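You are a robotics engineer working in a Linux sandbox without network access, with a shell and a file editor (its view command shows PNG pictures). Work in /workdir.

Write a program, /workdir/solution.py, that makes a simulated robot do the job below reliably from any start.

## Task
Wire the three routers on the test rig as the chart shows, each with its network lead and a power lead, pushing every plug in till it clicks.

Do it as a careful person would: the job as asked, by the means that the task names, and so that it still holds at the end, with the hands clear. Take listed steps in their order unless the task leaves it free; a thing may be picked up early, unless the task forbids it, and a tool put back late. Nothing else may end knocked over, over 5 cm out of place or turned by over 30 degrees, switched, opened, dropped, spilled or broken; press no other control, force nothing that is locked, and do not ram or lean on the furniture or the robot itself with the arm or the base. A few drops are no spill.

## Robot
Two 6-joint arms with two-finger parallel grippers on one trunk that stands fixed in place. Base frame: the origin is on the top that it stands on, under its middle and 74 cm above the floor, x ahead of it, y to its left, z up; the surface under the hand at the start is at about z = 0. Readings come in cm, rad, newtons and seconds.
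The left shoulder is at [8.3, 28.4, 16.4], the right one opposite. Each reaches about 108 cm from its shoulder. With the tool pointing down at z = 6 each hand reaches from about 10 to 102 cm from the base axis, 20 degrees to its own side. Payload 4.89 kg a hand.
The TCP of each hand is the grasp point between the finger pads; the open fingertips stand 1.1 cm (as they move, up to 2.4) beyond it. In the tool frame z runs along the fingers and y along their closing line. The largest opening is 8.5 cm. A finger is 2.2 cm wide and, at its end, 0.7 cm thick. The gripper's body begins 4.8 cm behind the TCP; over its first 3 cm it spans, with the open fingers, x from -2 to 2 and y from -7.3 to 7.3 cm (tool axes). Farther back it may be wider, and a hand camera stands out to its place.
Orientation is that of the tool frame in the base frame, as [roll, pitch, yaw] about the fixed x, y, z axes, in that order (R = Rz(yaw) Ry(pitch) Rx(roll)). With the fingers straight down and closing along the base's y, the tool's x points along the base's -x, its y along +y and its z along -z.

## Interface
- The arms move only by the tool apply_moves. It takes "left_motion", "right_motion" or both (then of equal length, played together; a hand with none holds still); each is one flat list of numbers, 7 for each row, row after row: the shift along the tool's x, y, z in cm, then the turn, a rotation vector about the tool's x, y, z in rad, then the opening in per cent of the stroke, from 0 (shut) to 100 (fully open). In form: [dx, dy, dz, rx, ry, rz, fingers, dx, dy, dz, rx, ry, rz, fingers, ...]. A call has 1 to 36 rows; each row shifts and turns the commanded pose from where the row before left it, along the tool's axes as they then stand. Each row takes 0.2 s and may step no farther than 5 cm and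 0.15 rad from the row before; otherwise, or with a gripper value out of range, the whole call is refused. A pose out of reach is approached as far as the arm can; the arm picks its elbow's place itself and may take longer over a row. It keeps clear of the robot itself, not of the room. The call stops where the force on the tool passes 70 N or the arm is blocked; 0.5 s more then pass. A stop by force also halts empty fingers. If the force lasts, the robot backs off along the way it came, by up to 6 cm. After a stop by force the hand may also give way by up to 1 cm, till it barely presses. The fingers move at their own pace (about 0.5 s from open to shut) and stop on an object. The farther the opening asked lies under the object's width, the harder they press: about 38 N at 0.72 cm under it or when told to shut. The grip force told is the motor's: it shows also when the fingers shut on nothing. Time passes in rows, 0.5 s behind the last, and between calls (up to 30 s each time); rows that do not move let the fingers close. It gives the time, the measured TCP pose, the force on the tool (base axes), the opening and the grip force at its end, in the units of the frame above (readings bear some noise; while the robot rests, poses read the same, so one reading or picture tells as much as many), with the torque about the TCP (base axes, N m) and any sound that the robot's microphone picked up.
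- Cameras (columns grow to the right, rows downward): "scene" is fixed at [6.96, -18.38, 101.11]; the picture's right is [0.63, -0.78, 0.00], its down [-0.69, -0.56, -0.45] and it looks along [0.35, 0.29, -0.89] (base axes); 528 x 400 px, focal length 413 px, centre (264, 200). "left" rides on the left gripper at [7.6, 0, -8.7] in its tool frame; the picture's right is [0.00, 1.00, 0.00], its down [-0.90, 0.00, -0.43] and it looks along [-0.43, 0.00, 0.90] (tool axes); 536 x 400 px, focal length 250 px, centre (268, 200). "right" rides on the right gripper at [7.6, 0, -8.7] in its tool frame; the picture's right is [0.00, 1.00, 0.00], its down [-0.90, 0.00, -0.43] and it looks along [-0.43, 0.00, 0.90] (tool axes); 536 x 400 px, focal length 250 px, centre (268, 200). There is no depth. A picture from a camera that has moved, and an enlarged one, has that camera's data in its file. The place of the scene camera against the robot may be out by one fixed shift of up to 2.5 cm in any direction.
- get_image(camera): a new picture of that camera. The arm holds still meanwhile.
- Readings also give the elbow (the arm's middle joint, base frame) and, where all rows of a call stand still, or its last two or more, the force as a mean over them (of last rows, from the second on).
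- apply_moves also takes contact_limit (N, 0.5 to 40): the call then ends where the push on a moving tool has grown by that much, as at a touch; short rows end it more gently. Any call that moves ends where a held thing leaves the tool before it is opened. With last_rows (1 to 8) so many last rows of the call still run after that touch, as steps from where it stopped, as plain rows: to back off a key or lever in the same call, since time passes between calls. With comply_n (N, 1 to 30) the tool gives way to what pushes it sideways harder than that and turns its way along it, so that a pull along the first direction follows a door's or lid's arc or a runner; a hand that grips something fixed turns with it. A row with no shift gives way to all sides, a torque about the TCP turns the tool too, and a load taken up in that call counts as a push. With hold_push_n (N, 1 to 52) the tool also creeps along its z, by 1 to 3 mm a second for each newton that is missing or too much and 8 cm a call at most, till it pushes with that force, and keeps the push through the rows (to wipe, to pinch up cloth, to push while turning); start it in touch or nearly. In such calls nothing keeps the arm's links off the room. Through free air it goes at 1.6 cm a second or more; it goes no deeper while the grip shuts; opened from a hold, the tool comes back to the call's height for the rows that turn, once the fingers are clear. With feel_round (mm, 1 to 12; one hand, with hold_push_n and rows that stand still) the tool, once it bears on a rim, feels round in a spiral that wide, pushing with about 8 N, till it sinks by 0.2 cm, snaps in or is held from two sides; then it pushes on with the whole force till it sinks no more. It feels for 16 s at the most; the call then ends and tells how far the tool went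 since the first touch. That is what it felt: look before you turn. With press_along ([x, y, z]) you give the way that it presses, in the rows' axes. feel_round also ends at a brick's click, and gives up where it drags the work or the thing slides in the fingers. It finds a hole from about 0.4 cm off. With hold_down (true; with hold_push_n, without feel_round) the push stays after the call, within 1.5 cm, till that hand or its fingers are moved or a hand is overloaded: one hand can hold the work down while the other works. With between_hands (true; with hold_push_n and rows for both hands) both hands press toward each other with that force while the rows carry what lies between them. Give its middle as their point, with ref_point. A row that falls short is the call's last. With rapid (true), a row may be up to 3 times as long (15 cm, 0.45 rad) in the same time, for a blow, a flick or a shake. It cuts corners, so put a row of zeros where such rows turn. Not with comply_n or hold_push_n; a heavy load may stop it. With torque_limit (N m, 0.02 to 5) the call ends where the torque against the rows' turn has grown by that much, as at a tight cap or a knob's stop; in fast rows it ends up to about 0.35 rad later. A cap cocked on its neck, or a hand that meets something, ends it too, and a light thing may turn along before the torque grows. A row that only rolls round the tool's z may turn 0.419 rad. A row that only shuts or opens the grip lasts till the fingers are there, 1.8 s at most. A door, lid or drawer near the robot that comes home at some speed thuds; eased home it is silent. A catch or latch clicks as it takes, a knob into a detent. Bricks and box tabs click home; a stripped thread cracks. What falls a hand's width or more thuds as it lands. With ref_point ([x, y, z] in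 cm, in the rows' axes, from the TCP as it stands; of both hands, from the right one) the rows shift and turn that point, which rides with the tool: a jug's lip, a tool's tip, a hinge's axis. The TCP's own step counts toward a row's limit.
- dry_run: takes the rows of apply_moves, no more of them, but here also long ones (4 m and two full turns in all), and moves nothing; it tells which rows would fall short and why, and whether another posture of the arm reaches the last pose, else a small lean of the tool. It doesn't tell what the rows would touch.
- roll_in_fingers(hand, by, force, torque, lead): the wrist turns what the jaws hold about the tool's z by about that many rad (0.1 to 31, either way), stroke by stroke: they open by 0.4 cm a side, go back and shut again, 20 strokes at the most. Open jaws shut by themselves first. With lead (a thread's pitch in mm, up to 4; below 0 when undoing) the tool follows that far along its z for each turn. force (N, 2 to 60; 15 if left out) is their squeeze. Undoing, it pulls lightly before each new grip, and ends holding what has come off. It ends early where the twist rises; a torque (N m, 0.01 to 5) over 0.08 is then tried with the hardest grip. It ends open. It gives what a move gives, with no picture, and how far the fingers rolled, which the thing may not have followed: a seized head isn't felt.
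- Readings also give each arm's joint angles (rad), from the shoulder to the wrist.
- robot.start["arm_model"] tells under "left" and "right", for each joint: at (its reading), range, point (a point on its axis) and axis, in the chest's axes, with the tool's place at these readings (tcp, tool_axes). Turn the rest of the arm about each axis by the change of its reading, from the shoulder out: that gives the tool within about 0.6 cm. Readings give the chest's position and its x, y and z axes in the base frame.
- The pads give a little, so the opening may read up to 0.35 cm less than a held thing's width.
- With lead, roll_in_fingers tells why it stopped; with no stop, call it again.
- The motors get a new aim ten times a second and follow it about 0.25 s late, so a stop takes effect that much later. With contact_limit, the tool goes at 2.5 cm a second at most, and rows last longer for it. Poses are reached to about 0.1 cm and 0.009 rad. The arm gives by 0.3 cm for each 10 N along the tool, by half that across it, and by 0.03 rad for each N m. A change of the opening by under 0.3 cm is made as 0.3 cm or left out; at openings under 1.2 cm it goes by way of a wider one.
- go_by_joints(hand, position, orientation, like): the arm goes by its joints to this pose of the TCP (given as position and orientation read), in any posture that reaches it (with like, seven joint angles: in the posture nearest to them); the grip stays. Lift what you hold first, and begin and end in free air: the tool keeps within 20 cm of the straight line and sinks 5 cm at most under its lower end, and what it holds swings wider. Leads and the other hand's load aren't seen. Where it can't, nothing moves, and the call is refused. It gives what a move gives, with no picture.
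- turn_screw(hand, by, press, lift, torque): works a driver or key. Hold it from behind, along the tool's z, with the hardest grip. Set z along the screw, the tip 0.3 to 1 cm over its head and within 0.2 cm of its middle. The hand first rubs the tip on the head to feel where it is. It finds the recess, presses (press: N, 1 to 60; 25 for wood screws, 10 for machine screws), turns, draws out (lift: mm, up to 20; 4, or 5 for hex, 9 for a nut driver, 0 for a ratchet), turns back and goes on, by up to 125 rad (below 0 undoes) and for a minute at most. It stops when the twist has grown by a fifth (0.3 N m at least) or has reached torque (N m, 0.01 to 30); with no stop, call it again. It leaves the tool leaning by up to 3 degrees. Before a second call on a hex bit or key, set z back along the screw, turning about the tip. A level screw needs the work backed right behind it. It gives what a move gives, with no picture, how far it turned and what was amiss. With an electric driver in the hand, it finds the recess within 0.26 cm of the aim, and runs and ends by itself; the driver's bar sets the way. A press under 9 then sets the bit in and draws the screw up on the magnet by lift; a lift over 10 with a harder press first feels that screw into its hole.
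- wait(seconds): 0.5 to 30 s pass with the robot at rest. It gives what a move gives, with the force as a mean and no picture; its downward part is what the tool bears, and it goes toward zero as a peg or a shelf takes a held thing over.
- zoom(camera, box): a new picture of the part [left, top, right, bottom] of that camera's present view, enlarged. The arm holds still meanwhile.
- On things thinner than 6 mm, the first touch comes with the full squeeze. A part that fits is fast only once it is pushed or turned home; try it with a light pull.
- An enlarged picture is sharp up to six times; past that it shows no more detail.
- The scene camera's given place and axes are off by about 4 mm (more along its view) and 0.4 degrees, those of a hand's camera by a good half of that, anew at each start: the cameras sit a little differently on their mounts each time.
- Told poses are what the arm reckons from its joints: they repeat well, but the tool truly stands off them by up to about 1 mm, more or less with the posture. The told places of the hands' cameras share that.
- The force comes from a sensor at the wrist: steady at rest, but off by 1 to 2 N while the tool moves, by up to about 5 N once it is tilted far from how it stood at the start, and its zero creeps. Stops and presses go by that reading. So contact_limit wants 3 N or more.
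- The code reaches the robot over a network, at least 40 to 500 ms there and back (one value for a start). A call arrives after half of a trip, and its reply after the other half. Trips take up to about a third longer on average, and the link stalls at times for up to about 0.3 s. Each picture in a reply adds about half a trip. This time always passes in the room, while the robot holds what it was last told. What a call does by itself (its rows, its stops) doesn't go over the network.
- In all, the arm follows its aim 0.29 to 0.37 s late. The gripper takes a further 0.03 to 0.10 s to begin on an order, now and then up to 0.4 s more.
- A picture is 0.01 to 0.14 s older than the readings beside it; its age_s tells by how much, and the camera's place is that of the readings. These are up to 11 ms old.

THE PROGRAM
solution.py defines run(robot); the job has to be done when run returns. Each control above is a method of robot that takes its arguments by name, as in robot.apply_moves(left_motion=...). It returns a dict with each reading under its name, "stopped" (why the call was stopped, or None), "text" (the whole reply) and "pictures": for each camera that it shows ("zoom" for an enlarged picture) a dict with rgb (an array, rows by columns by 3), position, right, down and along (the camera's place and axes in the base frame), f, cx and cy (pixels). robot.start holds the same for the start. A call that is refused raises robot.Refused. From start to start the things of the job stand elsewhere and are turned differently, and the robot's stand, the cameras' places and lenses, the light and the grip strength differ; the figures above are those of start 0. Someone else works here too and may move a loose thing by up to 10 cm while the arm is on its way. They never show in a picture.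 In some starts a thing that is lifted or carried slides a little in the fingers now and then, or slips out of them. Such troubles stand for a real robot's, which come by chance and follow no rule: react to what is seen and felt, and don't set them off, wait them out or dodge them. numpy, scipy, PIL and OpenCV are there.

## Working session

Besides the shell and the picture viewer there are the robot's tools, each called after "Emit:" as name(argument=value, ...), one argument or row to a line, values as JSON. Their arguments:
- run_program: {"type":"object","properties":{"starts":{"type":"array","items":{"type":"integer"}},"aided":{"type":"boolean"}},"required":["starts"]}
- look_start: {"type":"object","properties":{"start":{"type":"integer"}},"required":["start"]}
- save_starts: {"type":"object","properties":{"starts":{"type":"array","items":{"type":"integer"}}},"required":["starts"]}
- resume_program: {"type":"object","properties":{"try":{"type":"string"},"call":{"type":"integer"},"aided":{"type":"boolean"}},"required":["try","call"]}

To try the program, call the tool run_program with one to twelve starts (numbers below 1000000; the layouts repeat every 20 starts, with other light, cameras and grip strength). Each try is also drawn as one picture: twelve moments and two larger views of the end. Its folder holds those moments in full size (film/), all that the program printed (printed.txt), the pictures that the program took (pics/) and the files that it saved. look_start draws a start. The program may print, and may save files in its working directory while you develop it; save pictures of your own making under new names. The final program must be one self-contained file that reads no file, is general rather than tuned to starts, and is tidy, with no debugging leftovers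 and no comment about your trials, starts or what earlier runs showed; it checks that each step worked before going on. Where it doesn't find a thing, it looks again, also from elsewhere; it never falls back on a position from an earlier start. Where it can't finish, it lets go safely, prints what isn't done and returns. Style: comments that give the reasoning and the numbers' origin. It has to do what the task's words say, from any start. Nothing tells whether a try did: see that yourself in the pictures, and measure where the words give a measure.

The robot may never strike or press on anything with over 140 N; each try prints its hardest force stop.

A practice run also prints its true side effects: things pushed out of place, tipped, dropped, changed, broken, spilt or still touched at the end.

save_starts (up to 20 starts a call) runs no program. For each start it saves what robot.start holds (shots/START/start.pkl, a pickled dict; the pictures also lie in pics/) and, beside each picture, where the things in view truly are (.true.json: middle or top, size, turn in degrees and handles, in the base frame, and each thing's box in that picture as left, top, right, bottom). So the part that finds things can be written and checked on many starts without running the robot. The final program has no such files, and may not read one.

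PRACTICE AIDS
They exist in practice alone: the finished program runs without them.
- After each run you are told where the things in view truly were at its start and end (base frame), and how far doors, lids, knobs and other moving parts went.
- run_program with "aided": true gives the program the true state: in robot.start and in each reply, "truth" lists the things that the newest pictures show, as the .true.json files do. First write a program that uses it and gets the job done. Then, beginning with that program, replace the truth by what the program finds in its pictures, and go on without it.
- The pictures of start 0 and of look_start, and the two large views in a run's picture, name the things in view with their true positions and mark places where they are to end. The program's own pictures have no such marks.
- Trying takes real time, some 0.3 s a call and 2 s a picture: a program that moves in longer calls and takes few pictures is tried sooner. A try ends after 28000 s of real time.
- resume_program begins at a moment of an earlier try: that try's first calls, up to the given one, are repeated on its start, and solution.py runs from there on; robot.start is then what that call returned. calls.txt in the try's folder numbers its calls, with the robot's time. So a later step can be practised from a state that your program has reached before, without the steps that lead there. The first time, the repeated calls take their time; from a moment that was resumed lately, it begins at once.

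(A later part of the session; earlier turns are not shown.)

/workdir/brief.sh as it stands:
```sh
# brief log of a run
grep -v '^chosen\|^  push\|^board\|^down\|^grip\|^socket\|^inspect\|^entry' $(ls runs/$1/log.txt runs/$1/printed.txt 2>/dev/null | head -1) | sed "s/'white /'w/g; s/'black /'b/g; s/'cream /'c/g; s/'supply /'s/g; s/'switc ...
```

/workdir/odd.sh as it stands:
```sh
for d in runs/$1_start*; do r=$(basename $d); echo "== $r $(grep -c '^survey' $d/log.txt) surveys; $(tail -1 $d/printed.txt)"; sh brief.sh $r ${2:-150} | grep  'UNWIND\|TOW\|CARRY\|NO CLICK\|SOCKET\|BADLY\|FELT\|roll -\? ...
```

Emit:
run_program(
  starts=[40,38,47,49,48,46,33,37,39,43],
)

```text
start 40: the program ran to its end; ended at 848 s after 475 calls; force stops 0; side effects: none; picture: runs/031_start40/film.png
truly, at the start (base frame, cm): yellow network lead middle [38.4, 18.8, 1.7]; yellow network plug middle [38.4, 36.0, 2.0], turned 0.0 degrees; yellow network plug middle [38.4, 1.5, 2.0], turned -180.0 degrees; green network lead middle [35.2, -1.2, 1.7]; green network plug middle [35.2, 17.5, 2.0], turned 0.0 degrees; green network plug middle [35.2, -20.0, 2.0], turned -180.0 degrees; red network lead middle [32.0, 5.8, 1.7]; red network plug middle [32.0, 35.5, 2.0], turned 0.0 degrees; red network plug middle [32.0, -24.0, 2.0], turned -180.0 degrees; black power lead middle [28.7, 10.8, 1.6]; black power plug middle [28.8, 36.8, 2.0], turned 0.0 degrees; black power plug middle [28.8, -15.3, 2.0], turned -180.0 degrees; black power lead middle [25.5, 0.8, 1.6]; black power plug middle [25.6, 26.8, 2.0], turned 0.0 degrees; black power plug middle [25.6, -25.3, 2.0], turned -180.0 degrees; black power lead middle [22.6, 7.8, 1.6]
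truly, at the end (base frame, cm): yellow network lead middle [34.8, 30.4, 3.2]; yellow network plug middle [43.8, 35.6, 4.8], turned -92.0 degrees; yellow network plug middle [43.7, 24.4, 4.8], turned -90.0 degrees; green network lead middle [34.6, 13.1, 3.1]; green network plug middle [43.8, 21.7, 4.8], turned -91.0 degrees; green network plug middle [43.8, 4.6, 4.8], turned -90.0 degrees; red network lead middle [33.0, -2.4, 2.8]; red network plug middle [43.8, 18.8, 4.8], turned -89.0 degrees; red network plug middle [43.8, -24.3, 4.8], turned -93.0 degrees; black power lead middle [33.9, 12.3, 2.9]; black power plug middle [43.6, 31.0, 4.8], turned -89.0 degrees; black power plug middle [43.6, -6.5, 4.8], turned -91.0 degrees; black power lead middle [30.3, -5.2, 2.7]; black power plug middle [43.6, 0.1, 4.7], turned -90.0 degrees; black power plug middle [43.6, -9.7, 4.8], turned -90.0 degrees; black power lead middle [30.4, -21.0, 2.8]
All twelve plugs are home.

start 38: the program ran to its end; ended at 878 s after 503 calls; force stops 0; side effects: none; picture: runs/031_start38/film.png
truly, at the start (base frame, cm): yellow network lead middle [37.8, 19.2, 1.7]; yellow network plug middle [37.8, 36.4, 2.0], turned 0.0 degrees; yellow network plug middle [37.8, 1.9, 2.0], turned -180.0 degrees; green network lead middle [34.6, -0.8, 1.7]; green network plug middle [34.6, 17.9, 2.0], turned 0.0 degrees; green network plug middle [34.6, -19.6, 2.0], turned -180.0 degrees; red network lead middle [31.4, 6.2, 1.7]; red network plug middle [31.4, 35.9, 2.0], turned 0.0 degrees; red network plug middle [31.4, -23.6, 2.0], turned -180.0 degrees; black power lead middle [28.1, 11.2, 1.6]; black power plug middle [28.2, 37.2, 2.0], turned 0.0 degrees;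 black power plug middle [28.2, -14.9, 2.0], turned -180.0 degrees; black power lead middle [24.9, 1.2, 1.6]; black power plug middle [25.0, 27.2, 2.0], turned 0.0 degrees; black power plug middle [25.0, -24.9, 2.0], turned -180.0 degrees; black power lead middle [22.0, 8.2, 1.6]
truly, at the end (base frame, cm): yellow network lead middle [34.1, 30.7, 3.2]; yellow network plug middle [43.1, 36.0, 4.8], turned -91.0 degrees; yellow network plug middle [43.1, 24.8, 4.8], turned -89.0 degrees; green network lead middle [33.9, 13.7, 3.2]; green network plug middle [43.1, 22.1, 4.8], turned -92.0 degrees; green network plug middle [43.2, 5.0, 4.8], turned -90.0 degrees; red network lead middle [32.5, -2.1, 2.8]; red network plug middle [43.2, 19.2, 4.8], turned -89.0 degrees; red network plug middle [43.2, -24.0, 4.8], turned -91.0 degrees; black power lead middle [33.3, 12.8, 2.9]; black power plug middle [43.1, 31.5, 4.8], turned -89.0 degrees; black power plug middle [43.0, -6.1, 4.8], turned -91.0 degrees; black power lead middle [29.7, -4.9, 2.7]; black power plug middle [43.0, 0.5, 4.8], turned -90.0 degrees; black power plug middle [43.0, -9.3, 4.7], turned -90.0 degrees; black power lead middle [29.8, -20.7, 2.7]
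All twelve plugs are home.

start 47: the program ran to its end; ended at 895 s after 473 calls; force stops 0; side effects: none; picture: runs/031_start47/film.png
truly, at the start (base frame, cm): yellow network lead middle [38.4, 13.8, 1.7]; yellow network plug middle [38.4, 31.0, 2.0], turned 0.0 degrees; yellow network plug middle [38.4, -3.5, 2.0], turned -180.0 degrees; green network lead middle [35.2, -6.3, 1.7]; green network plug middle [35.2, 12.5, 2.0], turned 0.0 degrees; green network plug middle [35.2, -25.0, 2.0], turned -180.0 degrees; red network lead middle [32.0, 0.7, 1.7]; red network plug middle [32.0, 30.5, 2.0], turned 0.0 degrees; red network plug middle [32.0, -29.0, 2.0], turned -180.0 degrees; black power lead middle [28.7, 5.8, 1.6]; black power plug middle [28.8, 31.8, 2.0], turned 0.0 degrees; black power plug middle [28.8, -20.3, 2.0], turned 180.0 degrees; black power lead middle [25.5, -4.3, 1.6]; black power plug middle [25.6, 21.8, 2.0], turned 0.0 degrees; black power plug middle [25.6, -30.3, 2.0], turned 180.0 degrees; black power lead middle [22.6, 2.8, 1.6]
truly, at the end (base frame, cm): yellow network lead middle [34.9, 25.3, 3.2]; yellow network plug middle [43.8, 30.6, 4.8], turned -92.0 degrees; yellow network plug middle [43.8, 19.4, 4.8], turned -89.0 degrees; green network lead middle [34.6, 8.1, 3.1]; green network plug middle [43.8, 16.7, 4.8], turned -92.0 degrees; green network plug middle [43.8, -0.5, 4.8], turned -90.0 degrees; red network lead middle [33.1, -7.6, 2.8]; red network plug middle [43.7, 13.8, 4.8], turned -89.0 degrees; red network plug middle [43.8, -29.4, 4.8], turned -92.0 degrees; black power lead middle [33.9, 7.3, 2.9]; black power plug middle [43.7, 26.0, 4.8], turned -89.0 degrees; black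 power plug middle [43.7, -11.5, 4.8], turned -91.0 degrees; black power lead middle [30.3, -10.2, 2.8]; black power plug middle [43.6, -4.9, 4.8], turned -90.0 degrees; black power plug middle [43.6, -14.8, 4.8], turned -90.0 degrees; black power lead middle [30.4, -26.1, 2.7]
All twelve plugs are home.

start 49: the program ran to its end; ended at 922 s after 475 calls; force stops 0; side effects: none; picture: runs/031_start49/film.png
truly, at the start (base frame, cm): yellow network lead middle [37.6, 14.6, 1.7]; yellow network plug middle [37.6, 31.8, 2.0], turned 0.0 degrees; yellow network plug middle [37.5, -2.7, 2.0], turned 180.0 degrees; green network lead middle [34.3, -5.4, 1.7]; green network plug middle [34.4, 13.3, 2.0], turned 0.0 degrees; green network plug middle [34.3, -24.2, 2.0], turned 180.0 degrees; red network lead middle [31.2, 1.6, 1.7]; red network plug middle [31.2, 31.3, 2.0], turned 0.0 degrees; red network plug middle [31.0, -28.2, 2.0], turned 180.0 degrees; black power lead middle [27.9, 6.6, 1.6]; black power plug middle [28.0, 32.7, 2.0], turned 0.0 degrees; black power plug middle [27.9, -19.5, 2.0], turned 180.0 degrees; black power lead middle [24.7, -3.4, 1.6]; black power plug middle [24.8, 22.7, 2.0], turned 0.0 degrees; black power plug middle [24.6, -29.5, 2.0], turned 180.0 degrees; black power lead middle [21.7, 3.6, 1.6]
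truly, at the end (base frame, cm): yellow network lead middle [34.0, 26.1, 3.2]; yellow network plug middle [43.0, 31.4, 4.8], turned -93.0 degrees; yellow network plug middle [43.0, 20.2, 4.8], turned -89.0 degrees; green network lead middle [33.7, 9.0, 3.2]; green network plug middle [42.9, 17.5, 4.8], turned -91.0 degrees; green network plug middle [42.9, 0.4, 4.8], turned -90.0 degrees; red network lead middle [32.3, -6.8, 2.8]; red network plug middle [43.0, 14.6, 4.8], turned -89.0 degrees; red network plug middle [42.9, -28.6, 4.8], turned -91.0 degrees; black power lead middle [33.1, 8.1, 2.9]; black power plug middle [42.8, 26.8, 4.8], turned -89.0 degrees; black power plug middle [42.8, -10.7, 4.8], turned -91.0 degrees; black power lead middle [29.4, -9.4, 2.8]; black power plug middle [42.8, -4.2, 4.8], turned -90.0 degrees; black power plug middle [42.7, -14.0, 4.8], turned -90.0 degrees; black power lead middle [29.4, -25.3, 2.7]
All twelve plugs are home.

start 48: the program ran to its end; ended at 949 s after 518 calls; force stops 0; side effects: none; picture: runs/031_start48/film.png
truly, at the start (base frame, cm): yellow network lead middle [38.5, 4.0, 1.7]; yellow network plug middle [38.8, 21.2, 2.0], turned -1.0 degrees; yellow network plug middle [38.1, -13.3, 2.0], turned 179.0 degrees; green network lead middle [34.9, -16.0, 1.7]; green network plug middle [35.2, 2.8, 2.0], turned -1.0 degrees; green network plug middle [34.4, -34.7, 2.0], turned 179.0 degrees; red network lead middle [31.8, -8.9, 1.7]; red network plug middle [32.4, 20.8, 2.0], turned -1.0 degrees; red network plug middle [31.2, -38.7, 2.0], turned 179.0 degrees; black power lead middle [28.6, -3.8, 1.6]; black power plug middle [29.2, 22.2, 2.0], turned -1.0 degrees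; black power plug middle [28.1, -29.9, 2.0], turned 179.0 degrees; black power lead middle [25.2, -13.8, 1.6]; black power plug middle [25.8, 12.3, 2.0], turned -1.0 degrees; black power plug middle [24.7, -39.8, 2.0], turned 179.0 degrees; black power lead middle [22.4, -6.7, 1.6]
truly, at the end (base frame, cm): yellow network lead middle [35.1, 15.7, 3.2]; yellow network plug middle [44.2, 20.7, 4.8], turned -94.0 degrees; yellow network plug middle [43.9, 9.5, 4.8], turned -91.0 degrees; green network lead middle [34.5, -1.6, 3.1]; green network plug middle [43.9, 6.8, 4.8], turned -93.0 degrees; green network plug middle [43.5, -10.4, 4.8], turned -91.0 degrees; red network lead middle [32.6, -17.2, 2.8]; red network plug middle [43.8, 3.9, 4.8], turned -89.0 degrees; red network plug middle [42.9, -39.3, 4.8], turned -94.0 degrees; black power lead middle [33.8, -2.4, 2.9]; black power plug middle [44.0, 16.1, 4.8], turned -90.0 degrees; black power plug middle [43.1, -21.4, 4.8], turned -93.0 degrees; black power lead middle [29.8, -19.7, 2.8]; black power plug middle [43.3, -14.9, 4.8], turned -91.0 degrees; black power plug middle [43.1, -24.6, 4.8], turned -92.0 degrees; black power lead middle [29.6, -35.7, 2.7]
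All twelve plugs are home.

start 46: the program ran to its end; ended at 986 s after 529 calls; force stops 0; side effects: none; picture: runs/031_start46/film.png
truly, at the start (base frame, cm): yellow network lead middle [38.4, -1.2, 1.7]; yellow network plug middle [38.4, 16.0, 2.0], turned 0.0 degrees; yellow network plug middle [38.4, -18.5, 2.0], turned -180.0 degrees; green network lead middle [35.2, -21.2, 1.7]; green network plug middle [35.2, -2.5, 2.0], turned 0.0 degrees; green network plug middle [35.2, -40.0, 2.0], turned -180.0 degrees; red network lead middle [32.0, -14.2, 1.7]; red network plug middle [32.0, 15.5, 2.0], turned 0.0 degrees; red network plug middle [32.0, -44.0, 2.0], turned -180.0 degrees; black power lead middle [28.8, -9.2, 1.6]; black power plug middle [28.8, 16.8, 2.0], turned 0.0 degrees; black power plug middle [28.8, -35.3, 2.0], turned -180.0 degrees; black power lead middle [25.6, -19.2, 1.6]; black power plug middle [25.6, 6.8, 2.0], turned 0.0 degrees; black power plug middle [25.6, -45.3, 2.0], turned -180.0 degrees; black power lead middle [22.6, -12.2, 1.6]
truly, at the end (base frame, cm): yellow network lead middle [34.8, 10.4, 3.2]; yellow network plug middle [43.7, 15.7, 4.8], turned -93.0 degrees; yellow network plug middle [43.9, 4.5, 4.8], turned -89.0 degrees; green network lead middle [34.5, -6.9, 3.1]; green network plug middle [43.8, 1.7, 4.8], turned -90.0 degrees; green network plug middle [43.8, -15.4, 4.8], turned -90.0 degrees; red network lead middle [33.1, -22.7, 2.8]; red network plug middle [43.8, -1.2, 4.8], turned -87.0 degrees; red network plug middle [43.8, -44.4, 4.8], turned -91.0 degrees; black power lead middle [33.9, -7.7, 2.9]; black power plug middle [43.6, 11.0, 4.8], turned -89.0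 degrees; black power plug middle [43.6, -26.5, 4.8], turned -92.0 degrees; black power lead middle [30.3, -25.0, 2.7]; black power plug middle [43.7, -19.9, 4.8], turned -90.0 degrees; black power plug middle [43.6, -29.7, 4.8], turned -90.0 degrees; black power lead middle [30.4, -41.2, 2.7]
All twelve plugs are home.

start 33: the program ran to its end; ended at 1321 s after 726 calls; force stops 0; side effects: none; picture: runs/031_start33/film.png
truly, at the start (base frame, cm): yellow network lead middle [33.0, 0.1, 1.7]; yellow network plug middle [32.9, 17.4, 2.0], turned 1.0 degrees; yellow network plug middle [33.2, -17.1, 2.0], turned -179.0 degrees; green network lead middle [30.0, -19.9, 1.7]; green network plug middle [29.8, -1.1, 2.0], turned 1.0 degrees; green network plug middle [30.2, -38.6, 2.0], turned -179.0 degrees; red network lead middle [26.8, -12.9, 1.7]; red network plug middle [26.5, 16.8, 2.0], turned 1.0 degrees; red network plug middle [27.0, -42.7, 2.0], turned -179.0 degrees; black power lead middle [23.4, -7.9, 1.6]; black power plug middle [23.3, 18.1, 2.0], turned 1.0 degrees; black power plug middle [23.7, -34.0, 2.0], turned -179.0 degrees; black power lead middle [20.3, -18.0, 1.6]; black power plug middle [20.1, 8.1, 2.0], turned 1.0 degrees; black power plug middle [20.6, -44.1, 2.0], turned -179.0 degrees; black power lead middle [17.3, -11.0, 1.6]
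truly, at the end (base frame, cm): yellow network lead middle [29.3, 11.6, 3.2]; yellow network plug middle [38.3, 17.1, 4.8], turned -92.0 degrees; yellow network plug middle [38.4, 5.8, 4.8], turned -88.0 degrees; green network lead middle [29.2, -5.7, 3.1]; green network plug middle [38.3, 3.1, 4.8], turned -90.0 degrees; green network plug middle [38.6, -14.0, 4.8], turned -89.0 degrees; red network lead middle [28.2, -21.2, 2.8]; red network plug middle [38.4, 0.2, 4.8], turned -88.0 degrees; red network plug middle [38.8, -43.0, 4.8], turned -92.0 degrees; black power lead middle [28.5, -6.4, 3.1]; black power plug middle [38.2, 12.4, 4.8], turned -88.0 degrees; black power plug middle [38.4, -25.1, 4.8], turned -91.0 degrees; black power lead middle [25.1, -23.6, 2.7]; black power plug middle [38.5, -18.5, 4.8], turned -90.0 degrees; black power plug middle [38.5, -28.3, 4.8], turned -90.0 degrees; black power lead middle [25.4, -39.9, 2.7]
All twelve plugs are home.

start 37: the program ran to its end; ended at 1229 s after 568 calls; force stops 0; side effects: none; picture: runs/031_start37/film.png
truly, at the start (base frame, cm): yellow network lead middle [33.4, 8.8, 1.7]; yellow network plug middle [33.4, 26.0, 2.0], turned 0.0 degrees; yellow network plug middle [33.4, -8.5, 2.0], turned -180.0 degrees; green network lead middle [30.2, -11.3, 1.7]; green network plug middle [30.2, 7.5, 2.0], turned 0.0 degrees; green network plug middle [30.2, -30.0, 2.0], turned -180.0 degrees; red network lead middle [27.0, -4.3, 1.7]; red network plug middle [27.0, 25.5, 2.0], turned 0.0 degrees; red network plug middle [27.0, -34.0, 2.0], turned -180.0 degrees; black power lead middle [23.7, 0.8, 1.6]; black power plug middle [23.8, 26.8, 2.0], turned 0.0 degrees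; black power plug middle [23.8, -25.3, 2.0], turned 180.0 degrees; black power lead middle [20.5, -9.3, 1.6]; black power plug middle [20.6, 16.8, 2.0], turned 0.0 degrees; black power plug middle [20.6, -35.3, 2.0], turned 180.0 degrees; black power lead middle [17.6, -2.2, 1.6]
truly, at the end (base frame, cm): yellow network lead middle [29.8, 20.2, 3.2]; yellow network plug middle [38.8, 25.6, 4.8], turned -91.0 degrees; yellow network plug middle [38.8, 14.4, 4.8], turned -88.0 degrees; green network lead middle [29.6, 3.2, 3.1]; green network plug middle [38.8, 11.7, 4.8], turned -92.0 degrees; green network plug middle [38.8, -5.4, 4.8], turned -90.0 degrees; red network lead middle [28.1, -12.6, 2.8]; red network plug middle [38.8, 8.8, 4.8], turned -89.0 degrees; red network plug middle [38.7, -34.4, 4.8], turned -91.0 degrees; black power lead middle [28.9, 2.3, 2.9]; black power plug middle [38.7, 21.0, 4.8], turned -89.0 degrees; black power plug middle [38.6, -16.5, 4.8], turned -91.0 degrees; black power lead middle [25.3, -15.1, 2.8]; black power plug middle [38.7, -9.9, 4.8], turned -90.0 degrees; black power plug middle [38.6, -19.7, 4.8], turned -90.0 degrees; black power lead middle [25.4, -31.2, 2.7]
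All twelve plugs are home.

start 39: the program ran to its end; ended at 992 s after 594 calls; force stops 0; side effects: none; picture: runs/031_start39/film.png
truly, at the start (base frame, cm): yellow network lead middle [33.4, 8.8, 1.7]; yellow network plug middle [33.4, 26.0, 2.0], turned 0.0 degrees; yellow network plug middle [33.4, -8.5, 2.0], turned -180.0 degrees; green network lead middle [30.2, -11.2, 1.7]; green network plug middle [30.2, 7.5, 2.0], turned 0.0 degrees; green network plug middle [30.2, -30.0, 2.0], turned -180.0 degrees; red network lead middle [27.0, -4.2, 1.7]; red network plug middle [27.0, 25.5, 2.0], turned 0.0 degrees; red network plug middle [27.0, -34.0, 2.0], turned -180.0 degrees; black power lead middle [23.7, 0.8, 1.6]; black power plug middle [23.8, 26.8, 2.0], turned 0.0 degrees; black power plug middle [23.8, -25.3, 2.0], turned -180.0 degrees; black power lead middle [20.5, -9.2, 1.6]; black power plug middle [20.6, 16.8, 2.0], turned 0.0 degrees; black power lead middle [17.6, -2.2, 1.6]; black power plug middle [17.6, 23.8, 2.0], turned 0.0 degrees
truly, at the end (base frame, cm): yellow network lead middle [29.8, 20.0, 3.2]; yellow network plug middle [38.8, 25.6, 4.8], turned -91.0 degrees; yellow network plug middle [38.8, 14.4, 4.8], turned -87.0 degrees; green network lead middle [29.5, 2.8, 3.1]; green network plug middle [38.7, 11.6, 4.8], turned -89.0 degrees; green network plug middle [38.8, -5.4, 4.8], turned -90.0 degrees; red network lead middle [28.1, -12.8, 2.8]; red network plug middle [38.8, 8.8, 4.8], turned -88.0 degrees; red network plug middle [38.8, -34.4, 4.8], turned -91.0 degrees; black power lead middle [28.9, 2.3, 3.2]; black power plug middle [38.6, 21.0, 4.8], turned -89.0 degrees; black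 power plug middle [38.7, -16.5, 4.8], turned -91.0 degrees; black power lead middle [25.3, -15.2, 2.8]; black power plug middle [38.7, -9.9, 4.8], turned -90.0 degrees; black power plug middle [38.6, -19.7, 4.8], turned -90.0 degrees; black power lead middle [25.4, -31.3, 2.8]
All twelve plugs are home.

start 43: the program ran to its end; ended at 1007 s after 577 calls; force stops 0; side effects: none; picture: runs/031_start43/film.png
truly, at the start (base frame, cm): yellow network lead middle [32.6, 9.5, 1.7]; yellow network plug middle [32.4, 26.8, 2.0], turned 1.0 degrees; yellow network plug middle [32.8, -7.7, 2.0], turned -179.0 degrees; green network lead middle [29.7, -10.5, 1.7]; green network plug middle [29.4, 8.2, 2.0], turned 1.0 degrees; green network plug middle [29.9, -29.3, 2.0], turned -179.0 degrees; red network lead middle [26.4, -3.6, 1.7]; red network plug middle [26.0, 26.2, 2.0], turned 1.0 degrees; red network plug middle [26.7, -33.3, 2.0], turned -179.0 degrees; black power lead middle [23.0, 1.4, 1.6]; black power plug middle [22.8, 27.5, 2.0], turned 1.0 degrees; black power plug middle [23.4, -24.7, 2.0], turned -179.0 degrees; black power lead middle [20.0, -8.6, 1.6]; black power plug middle [19.7, 17.4, 2.0], turned 1.0 degrees; black power plug middle [20.3, -34.7, 2.0], turned -179.0 degrees; black power lead middle [16.9, -1.7, 1.6]
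truly, at the end (base frame, cm): yellow network lead middle [28.8, 20.9, 3.2]; yellow network plug middle [37.7, 26.4, 4.8], turned -90.0 degrees; yellow network plug middle [37.9, 15.2, 4.8], turned -87.0 degrees; green network lead middle [28.8, 3.9, 3.2]; green network plug middle [37.9, 12.5, 4.8], turned -91.0 degrees; green network plug middle [38.1, -4.6, 4.8], turned -89.0 degrees; red network lead middle [27.5, -11.8, 2.8]; red network plug middle [37.9, 9.6, 4.8], turned -88.0 degrees; red network plug middle [38.5, -33.6, 4.8], turned -91.0 degrees; black power lead middle [28.2, 3.1, 2.9]; black power plug middle [37.6, 21.9, 4.8], turned -88.0 degrees; black power plug middle [38.2, -15.7, 4.8], turned -90.0 degrees; black power lead middle [24.8, -14.5, 2.8]; black power plug middle [38.1, -9.1, 4.8], turned -89.0 degrees; black power plug middle [38.2, -18.9, 4.8], turned -90.0 degrees; black power lead middle [25.1, -30.5, 2.8]
All twelve plugs are home.
```

```bash
cd /workdir; sh odd.sh 031; sh brief.sh 031_start33 | grep 'make room\|lay down\|^survey' | cut -c1-60
```

```text
== 031_start33 24 surveys; All twelve plugs are home.
close black 12V right 0.00 [24.60 -10.97 2.00] 1.83 -> [24.74 -10.93 2.16] 1.85 0.00 roll 0.40 score 6.14 5.85 0.55
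TOW black 12V left [-18.90 24.26 3.80] -1.48 -> [-18.51 19.28 3.80] -1.48
down [0.14 -0.01 0.50] [-0.90 -0.20 3.40] stopped in row 4 (right hand
== 031_start37 17 surveys; All twelve plugs are home.
== 031_start38 14 surveys; All twelve plugs are home.
== 031_start39 17 surveys; All twelve plugs are home.
== 031_start40 13 surveys; All twelve plugs are home.
== 031_start43 17 surveys; All twelve plugs are home.
== 031_start46 15 surveys; All twelve plugs are home.
== 031_start47 13 surveys; All twelve plugs are home.
== 031_start48 15 surveys; All twelve plugs are home.
== 031_start49 13 surveys; All twelve plugs are home.
survey white WAN 0 0 {wWAN:(-6.7,30.0,90),sw1:(-6.5,-4.0,-90
make room switch 3 [-12.95 36.00 2.00] 1.58 True
lay down at [-13.00 36.00 2.00] 1.58 0.07
survey white WAN 0 0 {wWAN:(-6.7,29.9,90),sw1:(-6.5,-4.0,-90
make room switch 3 [-19.41 36.00 2.00] 1.57 True
lay down at [-19.00 34.00 2.00] 1.57 1.01
survey white WAN 0 0 {wWAN:(-6.5,30.0,90),sw1:(-6.5,-4.0,-90
survey switch 1 0 0 {sw1:(-8.0,2.9,-65),sw2:(-9.8,11.5,90),s
survey switch 2 0 0 {sw2:(-9.7,11.5,90),sw3:(-18.9,34.2,95),
survey switch 3 0 0 {sw3:(-18.9,34.2,95),bWAN:(-10.9,-13.9,-
survey black WAN 0 0 {bWAN:(-10.9,-13.2,-70),cWAN:(-13.1,-23
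survey cream WAN 0 0 {cWAN:(-12.8,-24.5,-90),w12V:(-16.1,30.
lay down at [-8.50 -30.50 2.00] -1.60 0.48
survey cream WAN 1 0 {cWAN:(-8.3,-30.8,-80),w12V:(-16.1,31.1
survey white 12V 0 0 {w12V:(-16.1,31.1,90),sA:(-16.1,-21.2,-
make room white 12V [-16.09 35.08 2.00] 1.58 True
lay down at [-16.00 35.00 2.00] 1.58 0.66
survey white 12V 0 0 {w12V:(-15.9,35.1,90),sA:(-16.1,-17.2,-
survey supply A 0 0 {sA:(-16.1,-16.2,-90),sB:(-19.2,-31.3,-9
survey supply B 0 0 {sB:(-19.2,-31.3,-90),c12V:(-22.2,-24.2,
make room black 12V [-19.43 36.00 2.00] 1.58 True
lay down at [-19.50 36.00 2.00] 1.58 1.11
survey supply B 0 0 {sB:(-19.4,-16.3,-90),c12V:(-22.2,-24.2,
lay down at [-10.00 -15.50 2.00] -0.77 0.20
survey supply B 1 0 {sB:(-10.0,-15.7,-45),c12V:(-22.2,-24.2,
survey cream 12V 0 0 {c12V:(-22.2,-24.4,-90),sC:(-22.4,28.1,
make room supply C [-22.41 36.00 2.00] 1.58 True
lay down at [-22.00 35.00 2.00] 1.58 2.57
survey cream 12V 0 0 {c12V:(-22.2,-17.4,-90),sC:(-21.9,34.8,
lay down at [-9.00 -34.50 2.00] -1.56 0.46
survey cream 12V 1 0 {c12V:(-9.4,-34.9,-90),sC:(-19.4,16.0,1
make room supply C [-22.50 32.06 2.00] 1.77 True
lay down at [-22.50 32.00 2.00] 1.77 0.41
survey cream 12V 1 0 {c12V:(-14.6,-19.7,-80),sC:(-22.4,31.8,
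lay down at [-8.50 -23.00 2.00] -1.41 0.98
survey cream 12V 2 0 {c12V:(-8.5,-23.2,-80),sC:(-21.6,27.3,1
survey supply C 0 0 {sC:(-19.1,9.8,95),b12V:(-15.1,1.4,105)}
survey black 12V 0 0 {b12V:(-15.2,1.9,105)}
survey black 12V 1 2 {b12V:(-19.2,28.7,95)}
survey black 12V 2 0 {b12V:(-18.8,23.9,95)}
```

```bash
cd /workdir; python t5.py 031_start33 a 12 24 3; grep -B1 -A12 '^survey supply C' runs/031_start33/log.txt | cut -c1-160 | head -8;  grep -A5 '^survey black 12V' runs/031_start33/log.txt | cut -c1-160
```

```text
25
board [0.00 0.00 0.00] 0.25
survey supply C 0 0 {'supply C': (-19.1, 9.8, 95), 'black 12V': (-15.1, 1.4, 105)}
close supply C right 0.00 [20.60 -3.09 2.00] 1.66 -> [20.63 -3.13 2.00] 1.63 0.00 roll 0.00 score 12.40 9.06 0.91
chosen -0.00 0.00
down [0.02 -0.00 0.01] [-0.60 0.10 0.70] None
grip 1.21 [-0.50 0.10 1.00]
   raw held [0.00 0.06 0.00 0.00]
socket supply C [0.04 0.01 0.00]
survey black 12V 0 0 {'black 12V': (-15.2, 1.9, 105)}
close black 12V right 0.00 [24.60 -10.97 2.00] 1.83 -> [24.74 -10.93 2.16] 1.85 0.00 roll 0.40 score 6.14 5.85 0.55
chosen -0.00 0.16
down [0.14 -0.01 0.50] [-0.90 -0.20 3.40] stopped in row 4 (right hand): the force on the tool changed by as much as was asked; the commanded pose now lies on t
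board [-0.19 0.09 0.00] 0.75
survey black 12V 1 2 {'black 12V': (-19.2, 28.7, 95)}
TOW black 12V left [-18.90 24.26 3.80] -1.48 -> [-18.51 19.28 3.80] -1.48
  pinch [0.02 -0.03 0.03] 0.23 [-0.10 0.50 0.70]
  towed [-0.01 0.04 0.61] 0.23 [0.00 0.70 0.80] None
board [-0.09 0.00 0.00] 0.25
survey black 12V 2 0 {'black 12V': (-18.8, 23.9, 95)}
close black 12V right 0.00 [20.82 10.98 2.00] 1.66 -> [20.70 10.95 1.98] 1.63 0.00 roll 0.00 score 12.31 8.99 0.90
chosen -0.00 0.00
down [-0.02 -0.00 0.01] [-0.90 0.60 -0.20] None
grip 1.21 [-0.80 0.70 0.00]
   raw held [0.04 0.04 0.00 0.01]
```

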